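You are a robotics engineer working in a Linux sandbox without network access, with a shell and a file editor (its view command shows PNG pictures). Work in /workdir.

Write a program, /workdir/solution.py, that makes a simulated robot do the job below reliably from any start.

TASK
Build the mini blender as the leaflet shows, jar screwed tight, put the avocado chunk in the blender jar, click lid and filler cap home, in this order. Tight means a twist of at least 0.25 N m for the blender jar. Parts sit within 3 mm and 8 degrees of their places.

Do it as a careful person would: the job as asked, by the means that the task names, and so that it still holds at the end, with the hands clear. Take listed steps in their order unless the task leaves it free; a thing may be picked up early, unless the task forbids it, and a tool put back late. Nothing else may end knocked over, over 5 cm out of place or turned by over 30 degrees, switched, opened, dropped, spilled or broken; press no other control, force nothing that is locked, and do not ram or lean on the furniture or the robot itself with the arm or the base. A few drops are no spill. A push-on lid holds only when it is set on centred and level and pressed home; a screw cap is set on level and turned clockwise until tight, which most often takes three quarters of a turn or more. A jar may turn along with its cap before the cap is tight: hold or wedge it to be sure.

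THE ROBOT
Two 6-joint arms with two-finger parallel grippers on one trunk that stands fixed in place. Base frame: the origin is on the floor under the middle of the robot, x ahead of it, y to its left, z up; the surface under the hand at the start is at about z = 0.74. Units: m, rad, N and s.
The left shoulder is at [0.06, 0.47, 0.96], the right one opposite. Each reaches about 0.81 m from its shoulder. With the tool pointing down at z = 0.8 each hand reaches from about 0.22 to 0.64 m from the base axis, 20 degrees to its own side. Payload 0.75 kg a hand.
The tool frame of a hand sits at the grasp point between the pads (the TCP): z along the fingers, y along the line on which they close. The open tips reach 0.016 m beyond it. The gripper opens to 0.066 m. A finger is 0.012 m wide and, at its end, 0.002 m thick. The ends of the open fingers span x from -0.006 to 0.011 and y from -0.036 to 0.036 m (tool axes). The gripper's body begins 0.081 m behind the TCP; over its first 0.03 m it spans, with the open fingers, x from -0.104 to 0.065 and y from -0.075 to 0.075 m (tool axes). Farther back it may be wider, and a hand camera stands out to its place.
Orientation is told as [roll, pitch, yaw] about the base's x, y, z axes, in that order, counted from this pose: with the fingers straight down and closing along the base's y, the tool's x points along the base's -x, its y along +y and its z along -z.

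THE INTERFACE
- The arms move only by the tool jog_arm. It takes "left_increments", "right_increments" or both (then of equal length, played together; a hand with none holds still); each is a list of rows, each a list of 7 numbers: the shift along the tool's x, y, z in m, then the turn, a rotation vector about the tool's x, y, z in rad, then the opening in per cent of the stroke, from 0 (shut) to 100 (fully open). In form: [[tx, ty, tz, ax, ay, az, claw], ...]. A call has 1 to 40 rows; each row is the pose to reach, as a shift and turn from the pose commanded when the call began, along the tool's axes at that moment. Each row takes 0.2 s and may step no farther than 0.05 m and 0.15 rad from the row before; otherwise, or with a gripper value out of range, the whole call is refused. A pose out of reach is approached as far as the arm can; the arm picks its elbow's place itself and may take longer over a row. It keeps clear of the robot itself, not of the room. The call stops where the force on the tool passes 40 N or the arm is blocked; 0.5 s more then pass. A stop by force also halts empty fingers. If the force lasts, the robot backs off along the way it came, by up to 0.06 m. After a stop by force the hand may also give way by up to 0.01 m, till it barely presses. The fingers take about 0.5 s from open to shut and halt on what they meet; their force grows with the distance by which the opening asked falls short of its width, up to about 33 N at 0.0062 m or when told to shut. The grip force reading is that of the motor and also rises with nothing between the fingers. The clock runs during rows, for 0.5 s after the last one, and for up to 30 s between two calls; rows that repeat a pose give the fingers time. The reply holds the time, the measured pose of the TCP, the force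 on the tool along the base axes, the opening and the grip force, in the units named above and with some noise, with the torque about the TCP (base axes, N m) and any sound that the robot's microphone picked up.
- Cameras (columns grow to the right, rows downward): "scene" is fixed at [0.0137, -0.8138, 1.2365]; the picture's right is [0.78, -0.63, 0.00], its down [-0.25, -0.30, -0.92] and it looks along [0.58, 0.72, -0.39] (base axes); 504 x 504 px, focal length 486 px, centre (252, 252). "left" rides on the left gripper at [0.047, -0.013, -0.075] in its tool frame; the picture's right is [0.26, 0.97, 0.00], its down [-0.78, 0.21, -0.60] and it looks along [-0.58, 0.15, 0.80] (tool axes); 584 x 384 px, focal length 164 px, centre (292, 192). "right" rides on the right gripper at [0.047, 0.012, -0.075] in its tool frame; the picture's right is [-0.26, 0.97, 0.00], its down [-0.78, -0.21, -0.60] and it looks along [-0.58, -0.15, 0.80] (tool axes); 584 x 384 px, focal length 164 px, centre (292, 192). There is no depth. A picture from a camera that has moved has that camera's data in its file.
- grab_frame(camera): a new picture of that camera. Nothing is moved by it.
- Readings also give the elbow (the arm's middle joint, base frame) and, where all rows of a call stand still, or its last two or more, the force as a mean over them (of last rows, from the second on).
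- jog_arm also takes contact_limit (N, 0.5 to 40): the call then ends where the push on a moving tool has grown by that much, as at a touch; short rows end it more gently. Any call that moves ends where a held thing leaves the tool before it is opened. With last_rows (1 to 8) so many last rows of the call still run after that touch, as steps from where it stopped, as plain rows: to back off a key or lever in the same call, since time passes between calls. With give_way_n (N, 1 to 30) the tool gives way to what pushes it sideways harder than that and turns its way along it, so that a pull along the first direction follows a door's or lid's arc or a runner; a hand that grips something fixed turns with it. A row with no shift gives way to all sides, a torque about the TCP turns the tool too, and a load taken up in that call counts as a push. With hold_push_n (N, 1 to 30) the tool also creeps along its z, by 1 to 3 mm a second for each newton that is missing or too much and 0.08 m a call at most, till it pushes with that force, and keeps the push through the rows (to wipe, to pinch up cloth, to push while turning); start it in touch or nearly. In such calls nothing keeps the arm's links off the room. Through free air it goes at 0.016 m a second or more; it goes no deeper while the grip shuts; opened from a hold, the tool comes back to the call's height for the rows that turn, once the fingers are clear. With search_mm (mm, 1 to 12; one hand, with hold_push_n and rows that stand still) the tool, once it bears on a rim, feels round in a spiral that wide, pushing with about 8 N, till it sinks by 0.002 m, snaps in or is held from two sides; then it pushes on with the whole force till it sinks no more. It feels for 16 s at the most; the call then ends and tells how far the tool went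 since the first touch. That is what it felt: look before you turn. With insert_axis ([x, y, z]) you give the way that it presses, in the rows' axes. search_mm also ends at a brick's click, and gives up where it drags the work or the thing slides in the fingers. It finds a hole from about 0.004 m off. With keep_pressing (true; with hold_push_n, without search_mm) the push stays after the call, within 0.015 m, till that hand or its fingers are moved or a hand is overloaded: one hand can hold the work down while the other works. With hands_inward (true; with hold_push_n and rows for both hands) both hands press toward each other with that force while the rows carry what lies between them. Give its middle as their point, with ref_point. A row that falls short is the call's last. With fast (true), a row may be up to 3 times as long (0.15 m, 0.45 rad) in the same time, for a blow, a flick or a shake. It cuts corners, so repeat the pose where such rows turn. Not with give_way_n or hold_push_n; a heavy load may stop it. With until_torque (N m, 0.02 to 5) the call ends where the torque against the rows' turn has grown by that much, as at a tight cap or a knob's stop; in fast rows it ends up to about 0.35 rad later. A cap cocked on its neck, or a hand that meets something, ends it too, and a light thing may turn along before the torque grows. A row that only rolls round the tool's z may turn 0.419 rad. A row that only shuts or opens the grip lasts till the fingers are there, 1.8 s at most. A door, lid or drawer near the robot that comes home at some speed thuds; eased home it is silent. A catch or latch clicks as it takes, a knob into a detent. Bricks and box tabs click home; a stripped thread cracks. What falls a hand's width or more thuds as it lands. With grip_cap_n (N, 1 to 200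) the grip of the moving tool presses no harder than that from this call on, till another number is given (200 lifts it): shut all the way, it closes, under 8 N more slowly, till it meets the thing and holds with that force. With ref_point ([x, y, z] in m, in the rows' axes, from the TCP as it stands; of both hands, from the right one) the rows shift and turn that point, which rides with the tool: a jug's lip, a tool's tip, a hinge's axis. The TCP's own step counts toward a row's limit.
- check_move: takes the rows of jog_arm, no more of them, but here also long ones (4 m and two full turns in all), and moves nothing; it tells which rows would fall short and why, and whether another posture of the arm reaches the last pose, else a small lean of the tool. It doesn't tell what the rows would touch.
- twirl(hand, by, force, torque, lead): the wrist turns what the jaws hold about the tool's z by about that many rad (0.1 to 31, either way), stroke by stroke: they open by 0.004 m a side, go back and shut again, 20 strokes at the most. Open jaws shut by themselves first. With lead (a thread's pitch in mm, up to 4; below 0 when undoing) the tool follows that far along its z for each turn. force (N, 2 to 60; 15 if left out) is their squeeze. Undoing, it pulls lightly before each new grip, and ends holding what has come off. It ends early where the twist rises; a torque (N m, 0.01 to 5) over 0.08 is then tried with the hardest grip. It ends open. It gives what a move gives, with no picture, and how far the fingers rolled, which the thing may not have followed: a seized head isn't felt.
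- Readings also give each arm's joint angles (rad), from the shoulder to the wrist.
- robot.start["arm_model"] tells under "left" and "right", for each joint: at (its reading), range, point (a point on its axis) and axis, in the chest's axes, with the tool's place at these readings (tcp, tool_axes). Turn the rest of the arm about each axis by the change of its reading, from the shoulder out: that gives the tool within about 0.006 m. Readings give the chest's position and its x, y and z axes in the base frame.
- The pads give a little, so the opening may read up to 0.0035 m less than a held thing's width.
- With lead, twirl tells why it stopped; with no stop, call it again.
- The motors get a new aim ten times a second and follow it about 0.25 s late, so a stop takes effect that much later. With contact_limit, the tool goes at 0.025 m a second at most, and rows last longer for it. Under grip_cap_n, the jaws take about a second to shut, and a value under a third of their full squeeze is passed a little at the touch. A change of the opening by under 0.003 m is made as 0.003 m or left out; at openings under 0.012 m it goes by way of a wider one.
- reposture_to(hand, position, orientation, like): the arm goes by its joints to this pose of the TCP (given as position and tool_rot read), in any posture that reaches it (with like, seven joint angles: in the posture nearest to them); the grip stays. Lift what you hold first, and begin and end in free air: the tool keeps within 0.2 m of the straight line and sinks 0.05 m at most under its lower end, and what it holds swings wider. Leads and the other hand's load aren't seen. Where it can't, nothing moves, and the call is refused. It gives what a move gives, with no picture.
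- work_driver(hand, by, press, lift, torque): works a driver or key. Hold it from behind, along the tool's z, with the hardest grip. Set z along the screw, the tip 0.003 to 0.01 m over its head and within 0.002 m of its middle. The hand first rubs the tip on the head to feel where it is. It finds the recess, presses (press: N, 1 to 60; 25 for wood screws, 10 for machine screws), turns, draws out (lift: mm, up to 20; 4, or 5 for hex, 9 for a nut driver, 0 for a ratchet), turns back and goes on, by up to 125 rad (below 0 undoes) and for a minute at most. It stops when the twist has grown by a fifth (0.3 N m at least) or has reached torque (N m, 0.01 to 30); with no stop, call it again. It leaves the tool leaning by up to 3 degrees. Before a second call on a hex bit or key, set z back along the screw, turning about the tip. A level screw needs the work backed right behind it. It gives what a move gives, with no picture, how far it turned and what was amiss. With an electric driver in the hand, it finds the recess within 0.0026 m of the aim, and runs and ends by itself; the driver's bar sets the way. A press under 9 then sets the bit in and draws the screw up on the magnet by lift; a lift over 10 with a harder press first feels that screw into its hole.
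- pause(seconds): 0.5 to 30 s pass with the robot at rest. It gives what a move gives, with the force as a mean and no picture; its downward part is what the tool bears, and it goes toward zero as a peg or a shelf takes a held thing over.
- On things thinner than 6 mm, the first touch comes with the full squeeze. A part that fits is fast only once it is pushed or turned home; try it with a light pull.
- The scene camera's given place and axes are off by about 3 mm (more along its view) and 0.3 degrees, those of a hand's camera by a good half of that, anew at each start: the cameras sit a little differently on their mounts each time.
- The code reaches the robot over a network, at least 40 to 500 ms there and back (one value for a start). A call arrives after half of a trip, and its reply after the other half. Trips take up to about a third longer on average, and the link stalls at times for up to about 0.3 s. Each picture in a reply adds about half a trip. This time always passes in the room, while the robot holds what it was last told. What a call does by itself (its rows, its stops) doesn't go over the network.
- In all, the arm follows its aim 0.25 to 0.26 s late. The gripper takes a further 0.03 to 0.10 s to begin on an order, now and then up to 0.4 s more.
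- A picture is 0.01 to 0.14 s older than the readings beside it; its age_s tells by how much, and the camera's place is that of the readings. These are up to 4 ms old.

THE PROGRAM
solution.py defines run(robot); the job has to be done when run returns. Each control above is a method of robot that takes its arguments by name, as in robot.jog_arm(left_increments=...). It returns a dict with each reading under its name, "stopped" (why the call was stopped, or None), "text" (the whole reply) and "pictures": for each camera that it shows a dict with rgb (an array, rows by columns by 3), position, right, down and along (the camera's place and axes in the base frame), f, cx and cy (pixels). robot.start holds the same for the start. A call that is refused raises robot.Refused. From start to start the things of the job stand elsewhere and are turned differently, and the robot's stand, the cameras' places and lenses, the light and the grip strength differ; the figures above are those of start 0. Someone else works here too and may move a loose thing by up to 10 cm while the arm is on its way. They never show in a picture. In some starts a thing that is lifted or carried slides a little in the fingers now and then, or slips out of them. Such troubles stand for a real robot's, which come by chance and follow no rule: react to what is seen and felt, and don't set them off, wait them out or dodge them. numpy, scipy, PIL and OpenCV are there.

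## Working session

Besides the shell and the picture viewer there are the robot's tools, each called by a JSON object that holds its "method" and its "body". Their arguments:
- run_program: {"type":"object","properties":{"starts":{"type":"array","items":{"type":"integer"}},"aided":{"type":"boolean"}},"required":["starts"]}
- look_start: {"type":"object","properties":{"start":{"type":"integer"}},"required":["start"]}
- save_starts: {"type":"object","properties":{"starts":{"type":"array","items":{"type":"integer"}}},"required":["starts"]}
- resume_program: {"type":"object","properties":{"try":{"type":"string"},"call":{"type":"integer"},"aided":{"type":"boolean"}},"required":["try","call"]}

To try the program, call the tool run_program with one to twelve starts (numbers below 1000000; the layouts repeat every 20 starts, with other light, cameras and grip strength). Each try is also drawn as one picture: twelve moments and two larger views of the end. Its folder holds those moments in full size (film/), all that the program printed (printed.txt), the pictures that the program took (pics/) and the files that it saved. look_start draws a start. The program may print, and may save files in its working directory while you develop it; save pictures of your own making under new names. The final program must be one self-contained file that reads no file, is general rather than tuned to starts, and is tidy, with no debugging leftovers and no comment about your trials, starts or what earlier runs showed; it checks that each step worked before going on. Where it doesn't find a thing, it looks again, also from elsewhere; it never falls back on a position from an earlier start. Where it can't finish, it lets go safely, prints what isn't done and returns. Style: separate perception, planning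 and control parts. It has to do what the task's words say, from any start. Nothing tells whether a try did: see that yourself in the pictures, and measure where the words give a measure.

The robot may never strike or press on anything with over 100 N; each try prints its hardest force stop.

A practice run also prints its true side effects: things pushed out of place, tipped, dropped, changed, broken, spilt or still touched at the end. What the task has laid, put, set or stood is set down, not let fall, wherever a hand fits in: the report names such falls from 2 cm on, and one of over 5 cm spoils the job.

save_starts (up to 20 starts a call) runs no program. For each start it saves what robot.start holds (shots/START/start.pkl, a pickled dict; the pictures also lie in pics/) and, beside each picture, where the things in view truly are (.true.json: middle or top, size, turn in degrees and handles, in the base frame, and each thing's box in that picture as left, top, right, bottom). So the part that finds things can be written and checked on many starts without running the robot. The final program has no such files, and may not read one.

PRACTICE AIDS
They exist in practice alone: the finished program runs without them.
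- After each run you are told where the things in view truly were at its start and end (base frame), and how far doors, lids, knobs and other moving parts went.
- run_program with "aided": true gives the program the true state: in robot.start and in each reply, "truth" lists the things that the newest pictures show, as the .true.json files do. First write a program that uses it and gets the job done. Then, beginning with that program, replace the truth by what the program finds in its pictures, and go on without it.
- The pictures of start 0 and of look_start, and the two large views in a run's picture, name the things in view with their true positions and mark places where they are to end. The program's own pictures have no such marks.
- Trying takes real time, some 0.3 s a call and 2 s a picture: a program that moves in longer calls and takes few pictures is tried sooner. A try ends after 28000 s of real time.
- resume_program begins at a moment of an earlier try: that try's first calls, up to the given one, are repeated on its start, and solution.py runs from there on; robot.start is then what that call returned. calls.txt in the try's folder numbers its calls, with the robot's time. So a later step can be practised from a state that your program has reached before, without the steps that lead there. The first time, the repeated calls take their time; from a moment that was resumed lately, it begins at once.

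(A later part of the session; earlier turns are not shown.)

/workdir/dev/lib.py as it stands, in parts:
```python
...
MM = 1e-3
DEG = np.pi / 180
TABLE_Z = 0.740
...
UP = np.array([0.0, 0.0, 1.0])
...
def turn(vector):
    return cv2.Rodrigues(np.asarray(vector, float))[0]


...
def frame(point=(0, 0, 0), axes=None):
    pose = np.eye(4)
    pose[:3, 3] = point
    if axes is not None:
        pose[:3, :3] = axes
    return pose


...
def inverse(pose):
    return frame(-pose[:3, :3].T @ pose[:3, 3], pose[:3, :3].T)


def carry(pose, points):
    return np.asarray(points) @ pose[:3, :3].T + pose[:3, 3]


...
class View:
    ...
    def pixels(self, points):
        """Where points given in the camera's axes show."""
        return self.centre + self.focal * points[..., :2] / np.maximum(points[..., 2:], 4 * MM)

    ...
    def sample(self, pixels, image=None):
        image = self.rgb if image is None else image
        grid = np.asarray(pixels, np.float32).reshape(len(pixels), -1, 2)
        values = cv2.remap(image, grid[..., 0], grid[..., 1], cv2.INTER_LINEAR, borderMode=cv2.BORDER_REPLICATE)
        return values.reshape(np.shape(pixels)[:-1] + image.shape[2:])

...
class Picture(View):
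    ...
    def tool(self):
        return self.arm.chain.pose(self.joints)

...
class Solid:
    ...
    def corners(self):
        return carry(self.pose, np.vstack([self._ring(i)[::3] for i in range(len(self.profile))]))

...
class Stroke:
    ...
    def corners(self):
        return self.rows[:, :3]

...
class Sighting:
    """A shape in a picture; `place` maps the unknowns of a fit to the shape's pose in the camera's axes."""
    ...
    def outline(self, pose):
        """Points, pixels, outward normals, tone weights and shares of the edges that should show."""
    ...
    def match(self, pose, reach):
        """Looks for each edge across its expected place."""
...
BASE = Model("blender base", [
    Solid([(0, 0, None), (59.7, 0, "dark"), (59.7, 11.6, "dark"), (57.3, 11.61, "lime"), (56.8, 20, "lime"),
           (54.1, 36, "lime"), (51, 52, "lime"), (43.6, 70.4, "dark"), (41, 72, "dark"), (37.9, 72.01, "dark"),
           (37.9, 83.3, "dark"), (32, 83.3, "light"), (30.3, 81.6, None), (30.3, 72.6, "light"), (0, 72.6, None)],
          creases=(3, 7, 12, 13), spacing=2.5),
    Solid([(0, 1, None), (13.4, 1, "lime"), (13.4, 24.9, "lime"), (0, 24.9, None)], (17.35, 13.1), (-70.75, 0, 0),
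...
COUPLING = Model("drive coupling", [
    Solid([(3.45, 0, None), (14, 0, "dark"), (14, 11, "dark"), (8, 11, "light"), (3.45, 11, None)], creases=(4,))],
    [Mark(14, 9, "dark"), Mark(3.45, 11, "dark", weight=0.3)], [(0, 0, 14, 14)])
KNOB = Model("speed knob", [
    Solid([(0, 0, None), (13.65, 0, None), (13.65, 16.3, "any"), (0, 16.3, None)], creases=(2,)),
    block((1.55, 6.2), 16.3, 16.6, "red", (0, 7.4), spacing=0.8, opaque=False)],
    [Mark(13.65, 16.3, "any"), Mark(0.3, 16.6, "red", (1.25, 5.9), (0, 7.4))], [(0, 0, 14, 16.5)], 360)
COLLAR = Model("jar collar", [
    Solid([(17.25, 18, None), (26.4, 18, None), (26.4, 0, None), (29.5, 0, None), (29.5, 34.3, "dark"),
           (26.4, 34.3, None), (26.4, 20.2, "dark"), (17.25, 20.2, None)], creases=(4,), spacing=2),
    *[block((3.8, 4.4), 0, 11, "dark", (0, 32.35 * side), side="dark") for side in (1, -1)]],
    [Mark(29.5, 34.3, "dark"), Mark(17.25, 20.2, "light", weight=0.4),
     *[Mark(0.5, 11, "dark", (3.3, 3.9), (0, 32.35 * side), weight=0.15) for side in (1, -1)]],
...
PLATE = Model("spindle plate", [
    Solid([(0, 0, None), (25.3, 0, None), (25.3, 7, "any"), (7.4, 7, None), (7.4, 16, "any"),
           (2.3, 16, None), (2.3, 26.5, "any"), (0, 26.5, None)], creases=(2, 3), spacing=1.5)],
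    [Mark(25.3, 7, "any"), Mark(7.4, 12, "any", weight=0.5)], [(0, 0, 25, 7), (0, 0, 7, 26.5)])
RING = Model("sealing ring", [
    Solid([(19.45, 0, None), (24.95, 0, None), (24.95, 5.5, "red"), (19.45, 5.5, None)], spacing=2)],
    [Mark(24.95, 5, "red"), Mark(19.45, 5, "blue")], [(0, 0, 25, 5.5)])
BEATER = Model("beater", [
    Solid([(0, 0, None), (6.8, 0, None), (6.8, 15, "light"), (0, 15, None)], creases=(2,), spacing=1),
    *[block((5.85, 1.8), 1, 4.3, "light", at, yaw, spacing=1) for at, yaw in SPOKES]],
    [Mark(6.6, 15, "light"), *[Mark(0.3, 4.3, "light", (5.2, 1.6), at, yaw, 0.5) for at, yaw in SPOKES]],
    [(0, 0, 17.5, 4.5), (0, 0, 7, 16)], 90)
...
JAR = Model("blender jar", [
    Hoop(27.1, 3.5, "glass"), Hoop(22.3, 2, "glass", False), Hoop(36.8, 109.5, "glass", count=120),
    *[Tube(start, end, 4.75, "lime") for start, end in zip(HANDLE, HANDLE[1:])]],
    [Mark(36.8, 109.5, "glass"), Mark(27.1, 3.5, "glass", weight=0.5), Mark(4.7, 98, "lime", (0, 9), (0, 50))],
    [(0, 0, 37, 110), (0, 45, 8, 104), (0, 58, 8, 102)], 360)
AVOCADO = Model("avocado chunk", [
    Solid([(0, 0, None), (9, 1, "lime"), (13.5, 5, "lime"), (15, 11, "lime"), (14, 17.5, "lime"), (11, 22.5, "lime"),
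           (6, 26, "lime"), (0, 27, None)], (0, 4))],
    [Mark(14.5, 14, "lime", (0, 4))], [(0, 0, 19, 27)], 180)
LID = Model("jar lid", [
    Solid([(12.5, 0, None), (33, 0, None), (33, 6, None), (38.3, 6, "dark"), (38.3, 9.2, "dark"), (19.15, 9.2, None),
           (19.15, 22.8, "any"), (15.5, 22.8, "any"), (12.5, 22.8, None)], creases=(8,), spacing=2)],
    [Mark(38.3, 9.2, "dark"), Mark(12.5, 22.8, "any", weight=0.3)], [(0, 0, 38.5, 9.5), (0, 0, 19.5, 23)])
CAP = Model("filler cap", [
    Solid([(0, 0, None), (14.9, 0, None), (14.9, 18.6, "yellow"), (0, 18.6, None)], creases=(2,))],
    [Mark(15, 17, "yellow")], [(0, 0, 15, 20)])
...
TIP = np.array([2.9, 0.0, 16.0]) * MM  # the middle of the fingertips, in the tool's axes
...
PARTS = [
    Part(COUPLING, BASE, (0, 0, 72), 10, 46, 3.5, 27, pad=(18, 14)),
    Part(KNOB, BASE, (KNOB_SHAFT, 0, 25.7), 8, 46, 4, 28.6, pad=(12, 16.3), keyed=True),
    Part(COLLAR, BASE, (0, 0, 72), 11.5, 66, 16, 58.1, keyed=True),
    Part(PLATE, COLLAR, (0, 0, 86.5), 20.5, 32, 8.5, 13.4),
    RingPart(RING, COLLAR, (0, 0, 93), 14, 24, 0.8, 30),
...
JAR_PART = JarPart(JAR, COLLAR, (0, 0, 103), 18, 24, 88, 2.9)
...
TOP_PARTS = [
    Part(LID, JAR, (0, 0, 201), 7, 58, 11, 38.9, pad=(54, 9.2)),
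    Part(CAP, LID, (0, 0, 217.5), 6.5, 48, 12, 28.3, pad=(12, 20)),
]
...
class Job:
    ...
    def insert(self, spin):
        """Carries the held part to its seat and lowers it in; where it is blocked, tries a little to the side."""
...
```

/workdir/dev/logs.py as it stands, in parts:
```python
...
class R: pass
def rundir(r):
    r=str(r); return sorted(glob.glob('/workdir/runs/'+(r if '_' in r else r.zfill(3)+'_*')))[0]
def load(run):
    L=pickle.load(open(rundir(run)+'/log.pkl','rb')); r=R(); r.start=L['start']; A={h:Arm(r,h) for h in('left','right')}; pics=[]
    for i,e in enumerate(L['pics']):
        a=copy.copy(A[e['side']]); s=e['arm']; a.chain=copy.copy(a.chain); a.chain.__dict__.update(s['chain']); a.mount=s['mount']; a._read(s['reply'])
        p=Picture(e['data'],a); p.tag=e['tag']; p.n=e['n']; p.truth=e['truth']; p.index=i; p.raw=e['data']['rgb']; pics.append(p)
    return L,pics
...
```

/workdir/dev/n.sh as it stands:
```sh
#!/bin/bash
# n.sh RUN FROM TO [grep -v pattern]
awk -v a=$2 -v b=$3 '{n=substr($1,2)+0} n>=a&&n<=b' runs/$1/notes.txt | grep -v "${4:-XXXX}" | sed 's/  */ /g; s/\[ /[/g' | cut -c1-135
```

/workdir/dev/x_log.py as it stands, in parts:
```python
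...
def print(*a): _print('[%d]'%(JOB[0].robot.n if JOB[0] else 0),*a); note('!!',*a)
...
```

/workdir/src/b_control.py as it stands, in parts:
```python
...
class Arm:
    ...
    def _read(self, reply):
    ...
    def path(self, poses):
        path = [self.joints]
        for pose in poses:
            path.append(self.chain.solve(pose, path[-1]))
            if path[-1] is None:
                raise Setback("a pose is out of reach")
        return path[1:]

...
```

View /tmp/a.png

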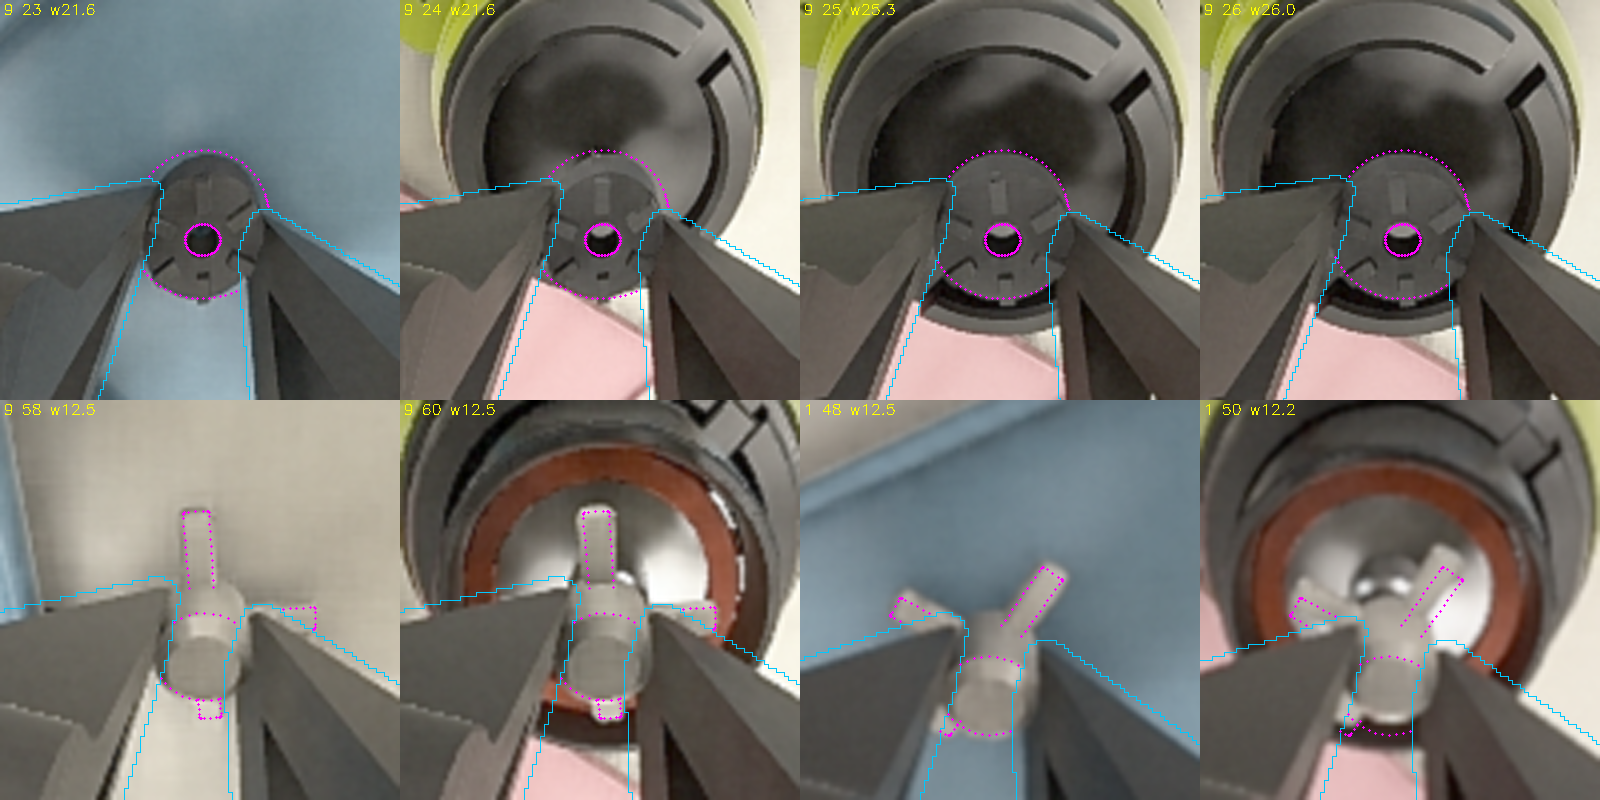

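```bash
cd /workdir && cat > /tmp/imp.py <<'E'
import sys; sys.path.insert(0,'dev')
from logs import *
from scipy.spatial import cKDTree
M={m.name:m for m in (COUPLING,KNOB,COLLAR,PLATE,RING,BEATER,JAR,AVOCADO,LID,CAP,BASE)}
TN={'beater':'blunt beater'}
def line_field(rgb,floor=1.0):
    colours=cv2.GaussianBlur(rgb,(0,0),0.6)
    scale=floor*8*(0.8+0.012*cv2.GaussianBlur(colours.mean(2),(0,0),2)[...,None])
    across,along=(cv2.Sobel(colours,-1,*order)/scale for order in ((1,0),(0,1)))
    field=np.dstack([(across**2-along**2).mean(2),2*(across*along).mean(2)])
    return field/(1+(across**2+along**2).mean(2,keepdims=True))
class Imprint:
    def __init__(s,picture,shape,grip):
        pose=inverse(picture.arm.mount)@grip
        pts,px,*_=Sighting(picture,shape,None).outline(pose)
        mask=np.zeros_like(picture.clear)
        for solid in shape:
            cv2.fillConvexPoly(mask,cv2.convexHull(np.rint(picture.pixels(carry(pose,solid.corners())).clip(-3000,3000)).astype(np.int32)),1)
        mask=cv2.dilate(mask,np.ones((5,5),np.uint8))&picture.clear
        field=line_field(picture.rgb)
        at=np.argwhere((mask>0)&(np.linalg.norm(field,axis=2)>0.3)); at=at[::len(at)//1500+1]; pixels=at[:,::-1].astype(float)
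        depth=carry(pose,pts)[cKDTree(px).query(pixels)[1],2]
        s.points=carry(picture.arm.mount,np.c_[(pixels-picture.centre)/picture.focal,np.ones(len(at))]*depth[:,None]); s.field=field[at[:,0],at[:,1]]
    def scores(s,picture,motions):
        field=line_field(picture.rgb)*picture.clear[...,None]; view=inverse(picture.arm.mount)
        px=np.array([picture.pixels(carry(view@m,s.points)) for m in motions])
        return np.einsum('ijk,jk->i',picture.sample(px,field),s.field)/np.sum(s.field**2)
if __name__=='__main__':
  S=np.arange(-4,10.1,0.5); A=np.arange(-12,12.1,1.0)
  for run in sys.argv[1:]:
    L,pics=load(run); imp=None; out=[]
    for i,e in enumerate(L['pics']):
        p=pics[i]
        if e['hold'] and not L['pics'][i-1]['hold']:
            m=M[e['hold'][0]]; ref=pics[i-1]; grip=e['hold'][1]; imp=Imprint(ref,[s for s in m.shape if s.opaque],grip); tn=TN.get(m.name,m.name)
            rel=lambda p: carry(inverse(p.tool),np.array(p.truth[tn]['centre']))
            r0=rel(ref); out.append('\n%s n=%d:'%(m.name[-6:],len(imp.points))); k=0
        if e['hold']:
            k+=1
            if k>3: continue
            down=-p.tool[2,:3]*(1,0,1); down/=np.linalg.norm(down); pivot=TIP-(6*MM)*UP
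            mo=[frame(pivot+s*MM*down)@frame(axes=turn((0,a*DEG,0)))@frame(-pivot) for s in S for a in A]
            sc=imp.scores(p,mo).reshape(len(S),len(A)); z=sc[8,12]; pen=sc-0.004*np.abs(A)[None]-0.004*np.abs(S)[:,None]; b=np.unravel_index(pen.argmax(),sc.shape)
            out.append('#%d %.2f>%.2f s%.1f a%.0f |'%(i,z,sc[b],S[b[0]],A[b[1]]))
    print(run,' '.join(out))
E
python3 /tmp/imp.py 027_start1 027_start6 027_start9 025_start3 027_start2
```

```text
027_start1 
upling n=760: #24 0.50>0.50 s0.0 a0 | #25 0.39>0.40 s-1.0 a0 | 
d knob n=854: #29 0.59>0.59 s0.0 a0 | #30 0.62>0.62 s0.0 a0 | 
collar n=1375: #34 0.46>0.46 s0.0 a0 | #35 0.41>0.41 s0.0 a0 | 
 plate n=1100: #39 0.44>0.44 s0.0 a0 | #40 0.50>0.50 s0.0 a0 | 
g ring n=1354: #44 0.40>0.40 s0.0 a0 | #45 0.54>0.56 s1.0 a0 | 
beater n=911: #49 0.15>0.35 s5.5 a0 | #50 0.21>0.39 s4.0 a-7 | #51 0.29>0.48 s4.5 a-10 | 
beater n=902: #62 0.60>0.60 s0.0 a0 | #63 0.55>0.55 s0.0 a0 | #64 0.44>0.44 s0.0 a0 | 
er jar n=762: #70 0.79>0.86 s2.0 a-1 | #71 0.15>0.53 s0.5 a8 |
027_start6 
upling n=778: #24 0.51>0.51 s0.0 a0 | #25 0.36>0.36 s0.0 a0 | 
d knob n=1052: #29 0.56>0.56 s0.0 a0 | #30 0.61>0.61 s0.0 a0 | 
collar n=1349: #34 0.55>0.55 s0.0 a0 | #35 0.53>0.53 s0.0 a0 | 
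 plate n=1017: #41 0.32>0.32 s0.0 a0 | #42 0.39>0.39 s0.0 a0 | #43 0.42>0.48 s-1.0 a9 | 
g ring n=1328: #47 0.52>0.52 s0.0 a0 | #48 0.70>0.70 s0.0 a0 | 
beater n=837: #52 0.07>0.19 s5.0 a-1 | #53 0.05>0.30 s6.0 a0 | #54 0.01>0.23 s6.0 a2 |
027_start9 
upling n=800: #24 0.52>0.52 s0.0 a0 | #25 0.30>0.30 s0.0 a0 | #26 0.30>0.30 s0.0 a0 | 
upling n=794: #33 0.53>0.53 s0.0 a0 | #34 0.33>0.33 s0.0 a0 | 
d knob n=1077: #38 0.56>0.56 s0.0 a0 | #39 0.66>0.66 s0.0 a0 | 
collar n=1440: #43 0.54>0.54 s0.0 a0 | #44 0.49>0.49 s0.0 a0 | 
 plate n=1052: #48 0.37>0.37 s0.0 a0 | #49 0.42>0.42 s0.0 a0 | #50 0.28>0.38 s5.0 a0 | 
g ring n=1489: #54 0.51>0.51 s0.0 a0 | #55 0.47>0.47 s0.0 a0 | 
beater n=881: #59 0.33>0.33 s0.0 a0 | #60 0.37>0.37 s0.0 a0 | #61 0.38>0.38 s0.0 a0 |
025_start3 
upling n=778: #24 0.38>0.38 s0.0 a0 | #25 0.35>0.36 s-1.0 a0 | 
d knob n=864: #29 0.27>0.27 s0.0 a0 | #30 0.33>0.33 s0.0 a0 | 
collar n=1282: #34 0.44>0.45 s0.0 a-1 | #35 0.41>0.41 s0.0 a0 | 
 plate n=1005: #39 0.30>0.30 s0.0 a0 | #40 0.35>0.35 s0.0 a0 | 
g ring n=1230: #44 0.45>0.47 s1.0 a-2 | #45 0.60>0.61 s1.5 a0 | 
beater n=814: #49 0.35>0.35 s0.0 a0 | #50 0.31>0.31 s0.0 a0 | 
er jar n=863: #54 0.66>0.66 s0.0 a0 | #55 0.57>0.57 s0.0 a0 | #56 0.61>0.61 s0.0 a0 | 
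er jar n=810: #64 0.65>0.65 s0.0 a0 | #65 0.59>0.59 s0.0 a0 | 
 chunk n=1058: #71 0.48>0.48 s0.0 a0 | 
ar lid n=1283: #75 0.67>0.67 s0.0 a0 | #76 0.69>0.69 s0.0 a0 | 
er cap n=1023: #80 0.45>0.45 s0.0 a0 | #81 0.56>0.56 s0.0 a0 |
027_start2 
upling n=769: #24 0.60>0.60 s0.0 a0 | #25 0.28>0.32 s-1.0 a0 | 
d knob n=1464: #29 0.55>0.55 s0.0 a0 | #30 0.51>0.51 s0.0 a0 | 
collar n=1263: #34 0.58>0.58 s0.0 a0 | #35 0.51>0.51 s0.0 a0 | 
 plate n=1168: #39 0.31>0.31 s0.0 a0 | #40 0.34>0.34 s0.0 a0 | 
g ring n=1392: #44 0.43>0.43 s0.0 a0 | #45 0.49>0.50 s1.0 a0 | 
beater n=977: #49 0.48>0.48 s0.0 a0 | #50 0.48>0.48 s0.0 a0 | 
er jar n=1264: #54 0.72>0.84 s3.0 a-1 | #55 0.57>0.65 s3.5 a-1 | #56 0.55>0.64 s3.5 a-1 |
```

```bash
cd /workdir && cat > /tmp/z.py <<'E'
import sys,re; sys.path.insert(0,'dev')
from logs import *
seat={p.model.name:p.seat[2] for p in PARTS+[JAR_PART]+TOP_PARTS}; R={}
for run in ['025_start3']+['027_start%d'%k for k in (1,2,4,6,7,9)]:
    L,pics=load(run); notes=open(rundir(run)+'/notes.txt').read().split('\n'); calls={c[0]:c for c in L['calls']}
    for l in notes:
        m=re.match(r'\[(\d+)\] lower \[(.*)\]',l)
        if not m: continue
        n=int(m[1]); k=max(i for i,e in enumerate(L['pics']) if e['n']<n); e=L['pics'][k]
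        if not e['hold'] or e['hold'][0] not in seat: continue
        first=k
        while L['pics'][first-1]['hold']: first-=1
        if k-first>1: continue
        a=copy.copy(pics[k].arm); a._read(calls[n][4]); 
        if abs(a.width-pics[k].width)>0.005: continue
        z=(a.pose@L['pics'][first]['hold'][1])[2,3]
        R.setdefault(e['hold'][0],[]).append('%.1f(%.1f)'%(1000*(z-TABLE_Z-seat[e['hold'][0]]),1000*(e['bench']['loose']['blender base'][2,3]-TABLE_Z)))
for k,v in R.items(): print(k,*v)
E
python3 /tmp/z.py; for s in 2 4 7; do grep -h "MOVED" runs/027_start$s/notes.txt | grep -v "base\|avoc" | awk 'NR<=1 || /jar \[/' | head -3 | cut -c1-120; done; grep -c crack runs/027*/notes.txt; dev/n.sh 027_start2 288 345 "press"; dev/n.sh 027_start4 318 378 "press"
```

```text
drive coupling 6.0(1.2) 5.7(1.2) 5.4(0.8) 9.4(0.5) 5.3(0.1) 10.4(2.1) 6.9(1.5) 7.0(1.5)
speed knob 1.8(1.5) 2.6(1.8) 0.7(1.1) 1.2(1.3) 1.1(0.2) 11.4(2.6) 10.2(2.7) 2.4(1.7)
jar collar -0.6(1.3) 0.7(1.5) -0.2(0.9) -0.5(1.2) -1.2(0.2) 1.0(1.7)
spindle plate -0.4(1.1) 0.7(1.3) 0.4(0.8) 0.4(0.9) 12.4(-0.1) 5.6(1.8)
sealing ring 1.1(0.9) 0.7(1.1) 0.0(0.6) -0.4(0.8) -0.4(0.1) -0.8(1.8)
beater 5.2(1.1) 10.8(1.1) 14.6(1.6) 4.7(0.4) 6.2(1.0) 10.2(-0.1) 6.7(1.8)
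blender jar 4.2(1.4) -0.3(1.4)
jar lid 1.2(1.5)
filler cap 1.4(1.6)
[25] MOVED blender jar [0.482, -0.32, 0.799] -> [0.424, -0.25, 0.799] yaw -82.0 -84.0 tilt 0
runs/027_start1/notes.txt:0
runs/027_start2/notes.txt:0
runs/027_start4/notes.txt:0
runs/027_start6/notes.txt:0
runs/027_start7/notes.txt:0
runs/027_start9/notes.txt:0
[294] unsettled [0.6 -0.3 1.2]
[298] lower [1.2 -1.1 0.3] F12 w6.0
[305] stack #51 beater 0.65 0.61 [0.1 -0.3 0.1] on [0.4 -0.1 105.7] err [1. 0.7 1.4] -3 tilt 2/3
[305] ===== Fit the blender jar t=550
[305] plan right tilt 5 roll 5 room 78 [30.]
[309] see #52 blender jar 0.85 [0.7 1.7 0.3] err [0.7 2.7 0.3] 0 tilt 0/0
[314] held #53 0.79 [0.2 -0.2 -1.2] [-0.4 -1. -0.8] w2.7 
[316] held #54 0.74 [-0.1 -2.9 0.8] [1.6 -0.3 -1.1] w2.6 err [0.6 4.6 1.6] -1 tilt 0/2
[316] held #54 0.72 [0.4 -0. -1.1] [-0. -0.2 0.3] w2.6 err [1.7 2. 0.5] 1 tilt 1/2
[319] held #55 0.67 [0.8 -0. -0.9] [-0. 0.6 0.2] w2.6 err [-1.1 2.5 2.1] 0 tilt 0/1
[319] stack #55 jar collar 0.61 0.43 [0. 0.6 -0.2] on [0.2 0.4 72. ] err [0.8 1.7 1.1] -1 tilt 0/0
[321] held #56 0.67 [0.2 -0. -1.1] [-0. -0.1 0. ] w2.6 err [-0.6 1.7 2.5] 1 tilt 0/1
[321] stack #56 jar collar 0.55 0.28 [-0.1 0. -0.3] on [-0.2 0.1 72. ] err [0.1 1.4 0.7] -2 tilt 0/0
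[327] unsettled [0.4 0.4 0.9]
[334] lower [2.1 -0.8 2.1] F13 w2.7
[340] stack #57 blender jar 0.52 0.44 [0.5 -0.2 0.2] on [-0.1 1.2 102.7] err [-0.9 2.5 0.2] -1 tilt 2/0
[340] ===== Screw the jar tight t=609
[344] stack #58 blender jar 0.49 0.44 [0.5 -0.4 0.5] on [0.2 0.1 103.1] err [0.1 0.7 1. ] -0 tilt 0/0
[322] lower [1. -0.6 0.9] F11 w5.7
[329] stack #54 beater 0.66 0.58 [-0.4 0.3 0.2] on [0.4 -0.6 105.4] err [1.1 0.1 1.8] -1 tilt 1/0
[329] ===== Fit the blender jar t=547
[329] plan right tilt 5 roll -5 room 77 [15.]
[333] see #55 blender jar 0.85 [1.7 1.6 -0.3] err [2.7 1.6 -0.3] 0 tilt 0/0
[338] held #56 0.78 [1.3 0.3 -2.1] [-1. -0.3 -0.9] w2.3 
[340] held #57 0.72 [0.2 -1.6 0.6] [1.1 0.1 -1. ] w2.1 err [3.4 2.6 1.4] 0 tilt 0/1
[340] held #57 0.74 [0.7 -0. -1.3] [-0. 0.1 0.3] w2.1 err [3.6 1.1 0.7] 1 tilt 1/1
[343] held #58 0.75 [0.4 -0. -0.6] [-0. -0.2 0.5] w2.1 err [2.6 1.6 1.2] 1 tilt 0/1
[343] stack #58 jar collar 0.65 0.46 [0.1 0. -0.3] on [-0. 0.5 72. ] err [0.7 1.2 1.5] 2 tilt 0/0
[345] held #59 0.75 [0.6 -0. -0.6] [-0. -0.2 0.6] w2.1 err [1.7 1.6 0.7] 1 tilt 0/1
[345] stack #59 jar collar 0.65 0.44 [-0. -0.1 -0.4] on [-0.7 -1.7 71.9] err [-0.2 -1.4 1. ] 4 tilt 0/0
[351] unsettled [-0.5 0.1 0.4]
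[358] lower [2.2 -0.6 2.8] F8 w2.1
[360] held #60 0.74 [2.5 -0. -0.3] [-0. 1.1 -0.4] w2.1 err [3.5 3.1 0.8] -0 tilt 0/1
[360] stack #60 jar collar 0.68 0.52 [0.2 0.2 0.2] on [-0.3 -0.5 72. ] err [1.5 -0.1 1.3] 3 tilt 0/0
[370] lower [0.4 0.3 -0.2] F8 w2.1
[376] stack #61 blender jar 0.60 0.52 [-0.1 0.4 0.6] on [0.2 0.1 103.7] err [1.1 1.3 2.1] -0 tilt 1/0
[376] ===== Screw the jar tight t=620
```

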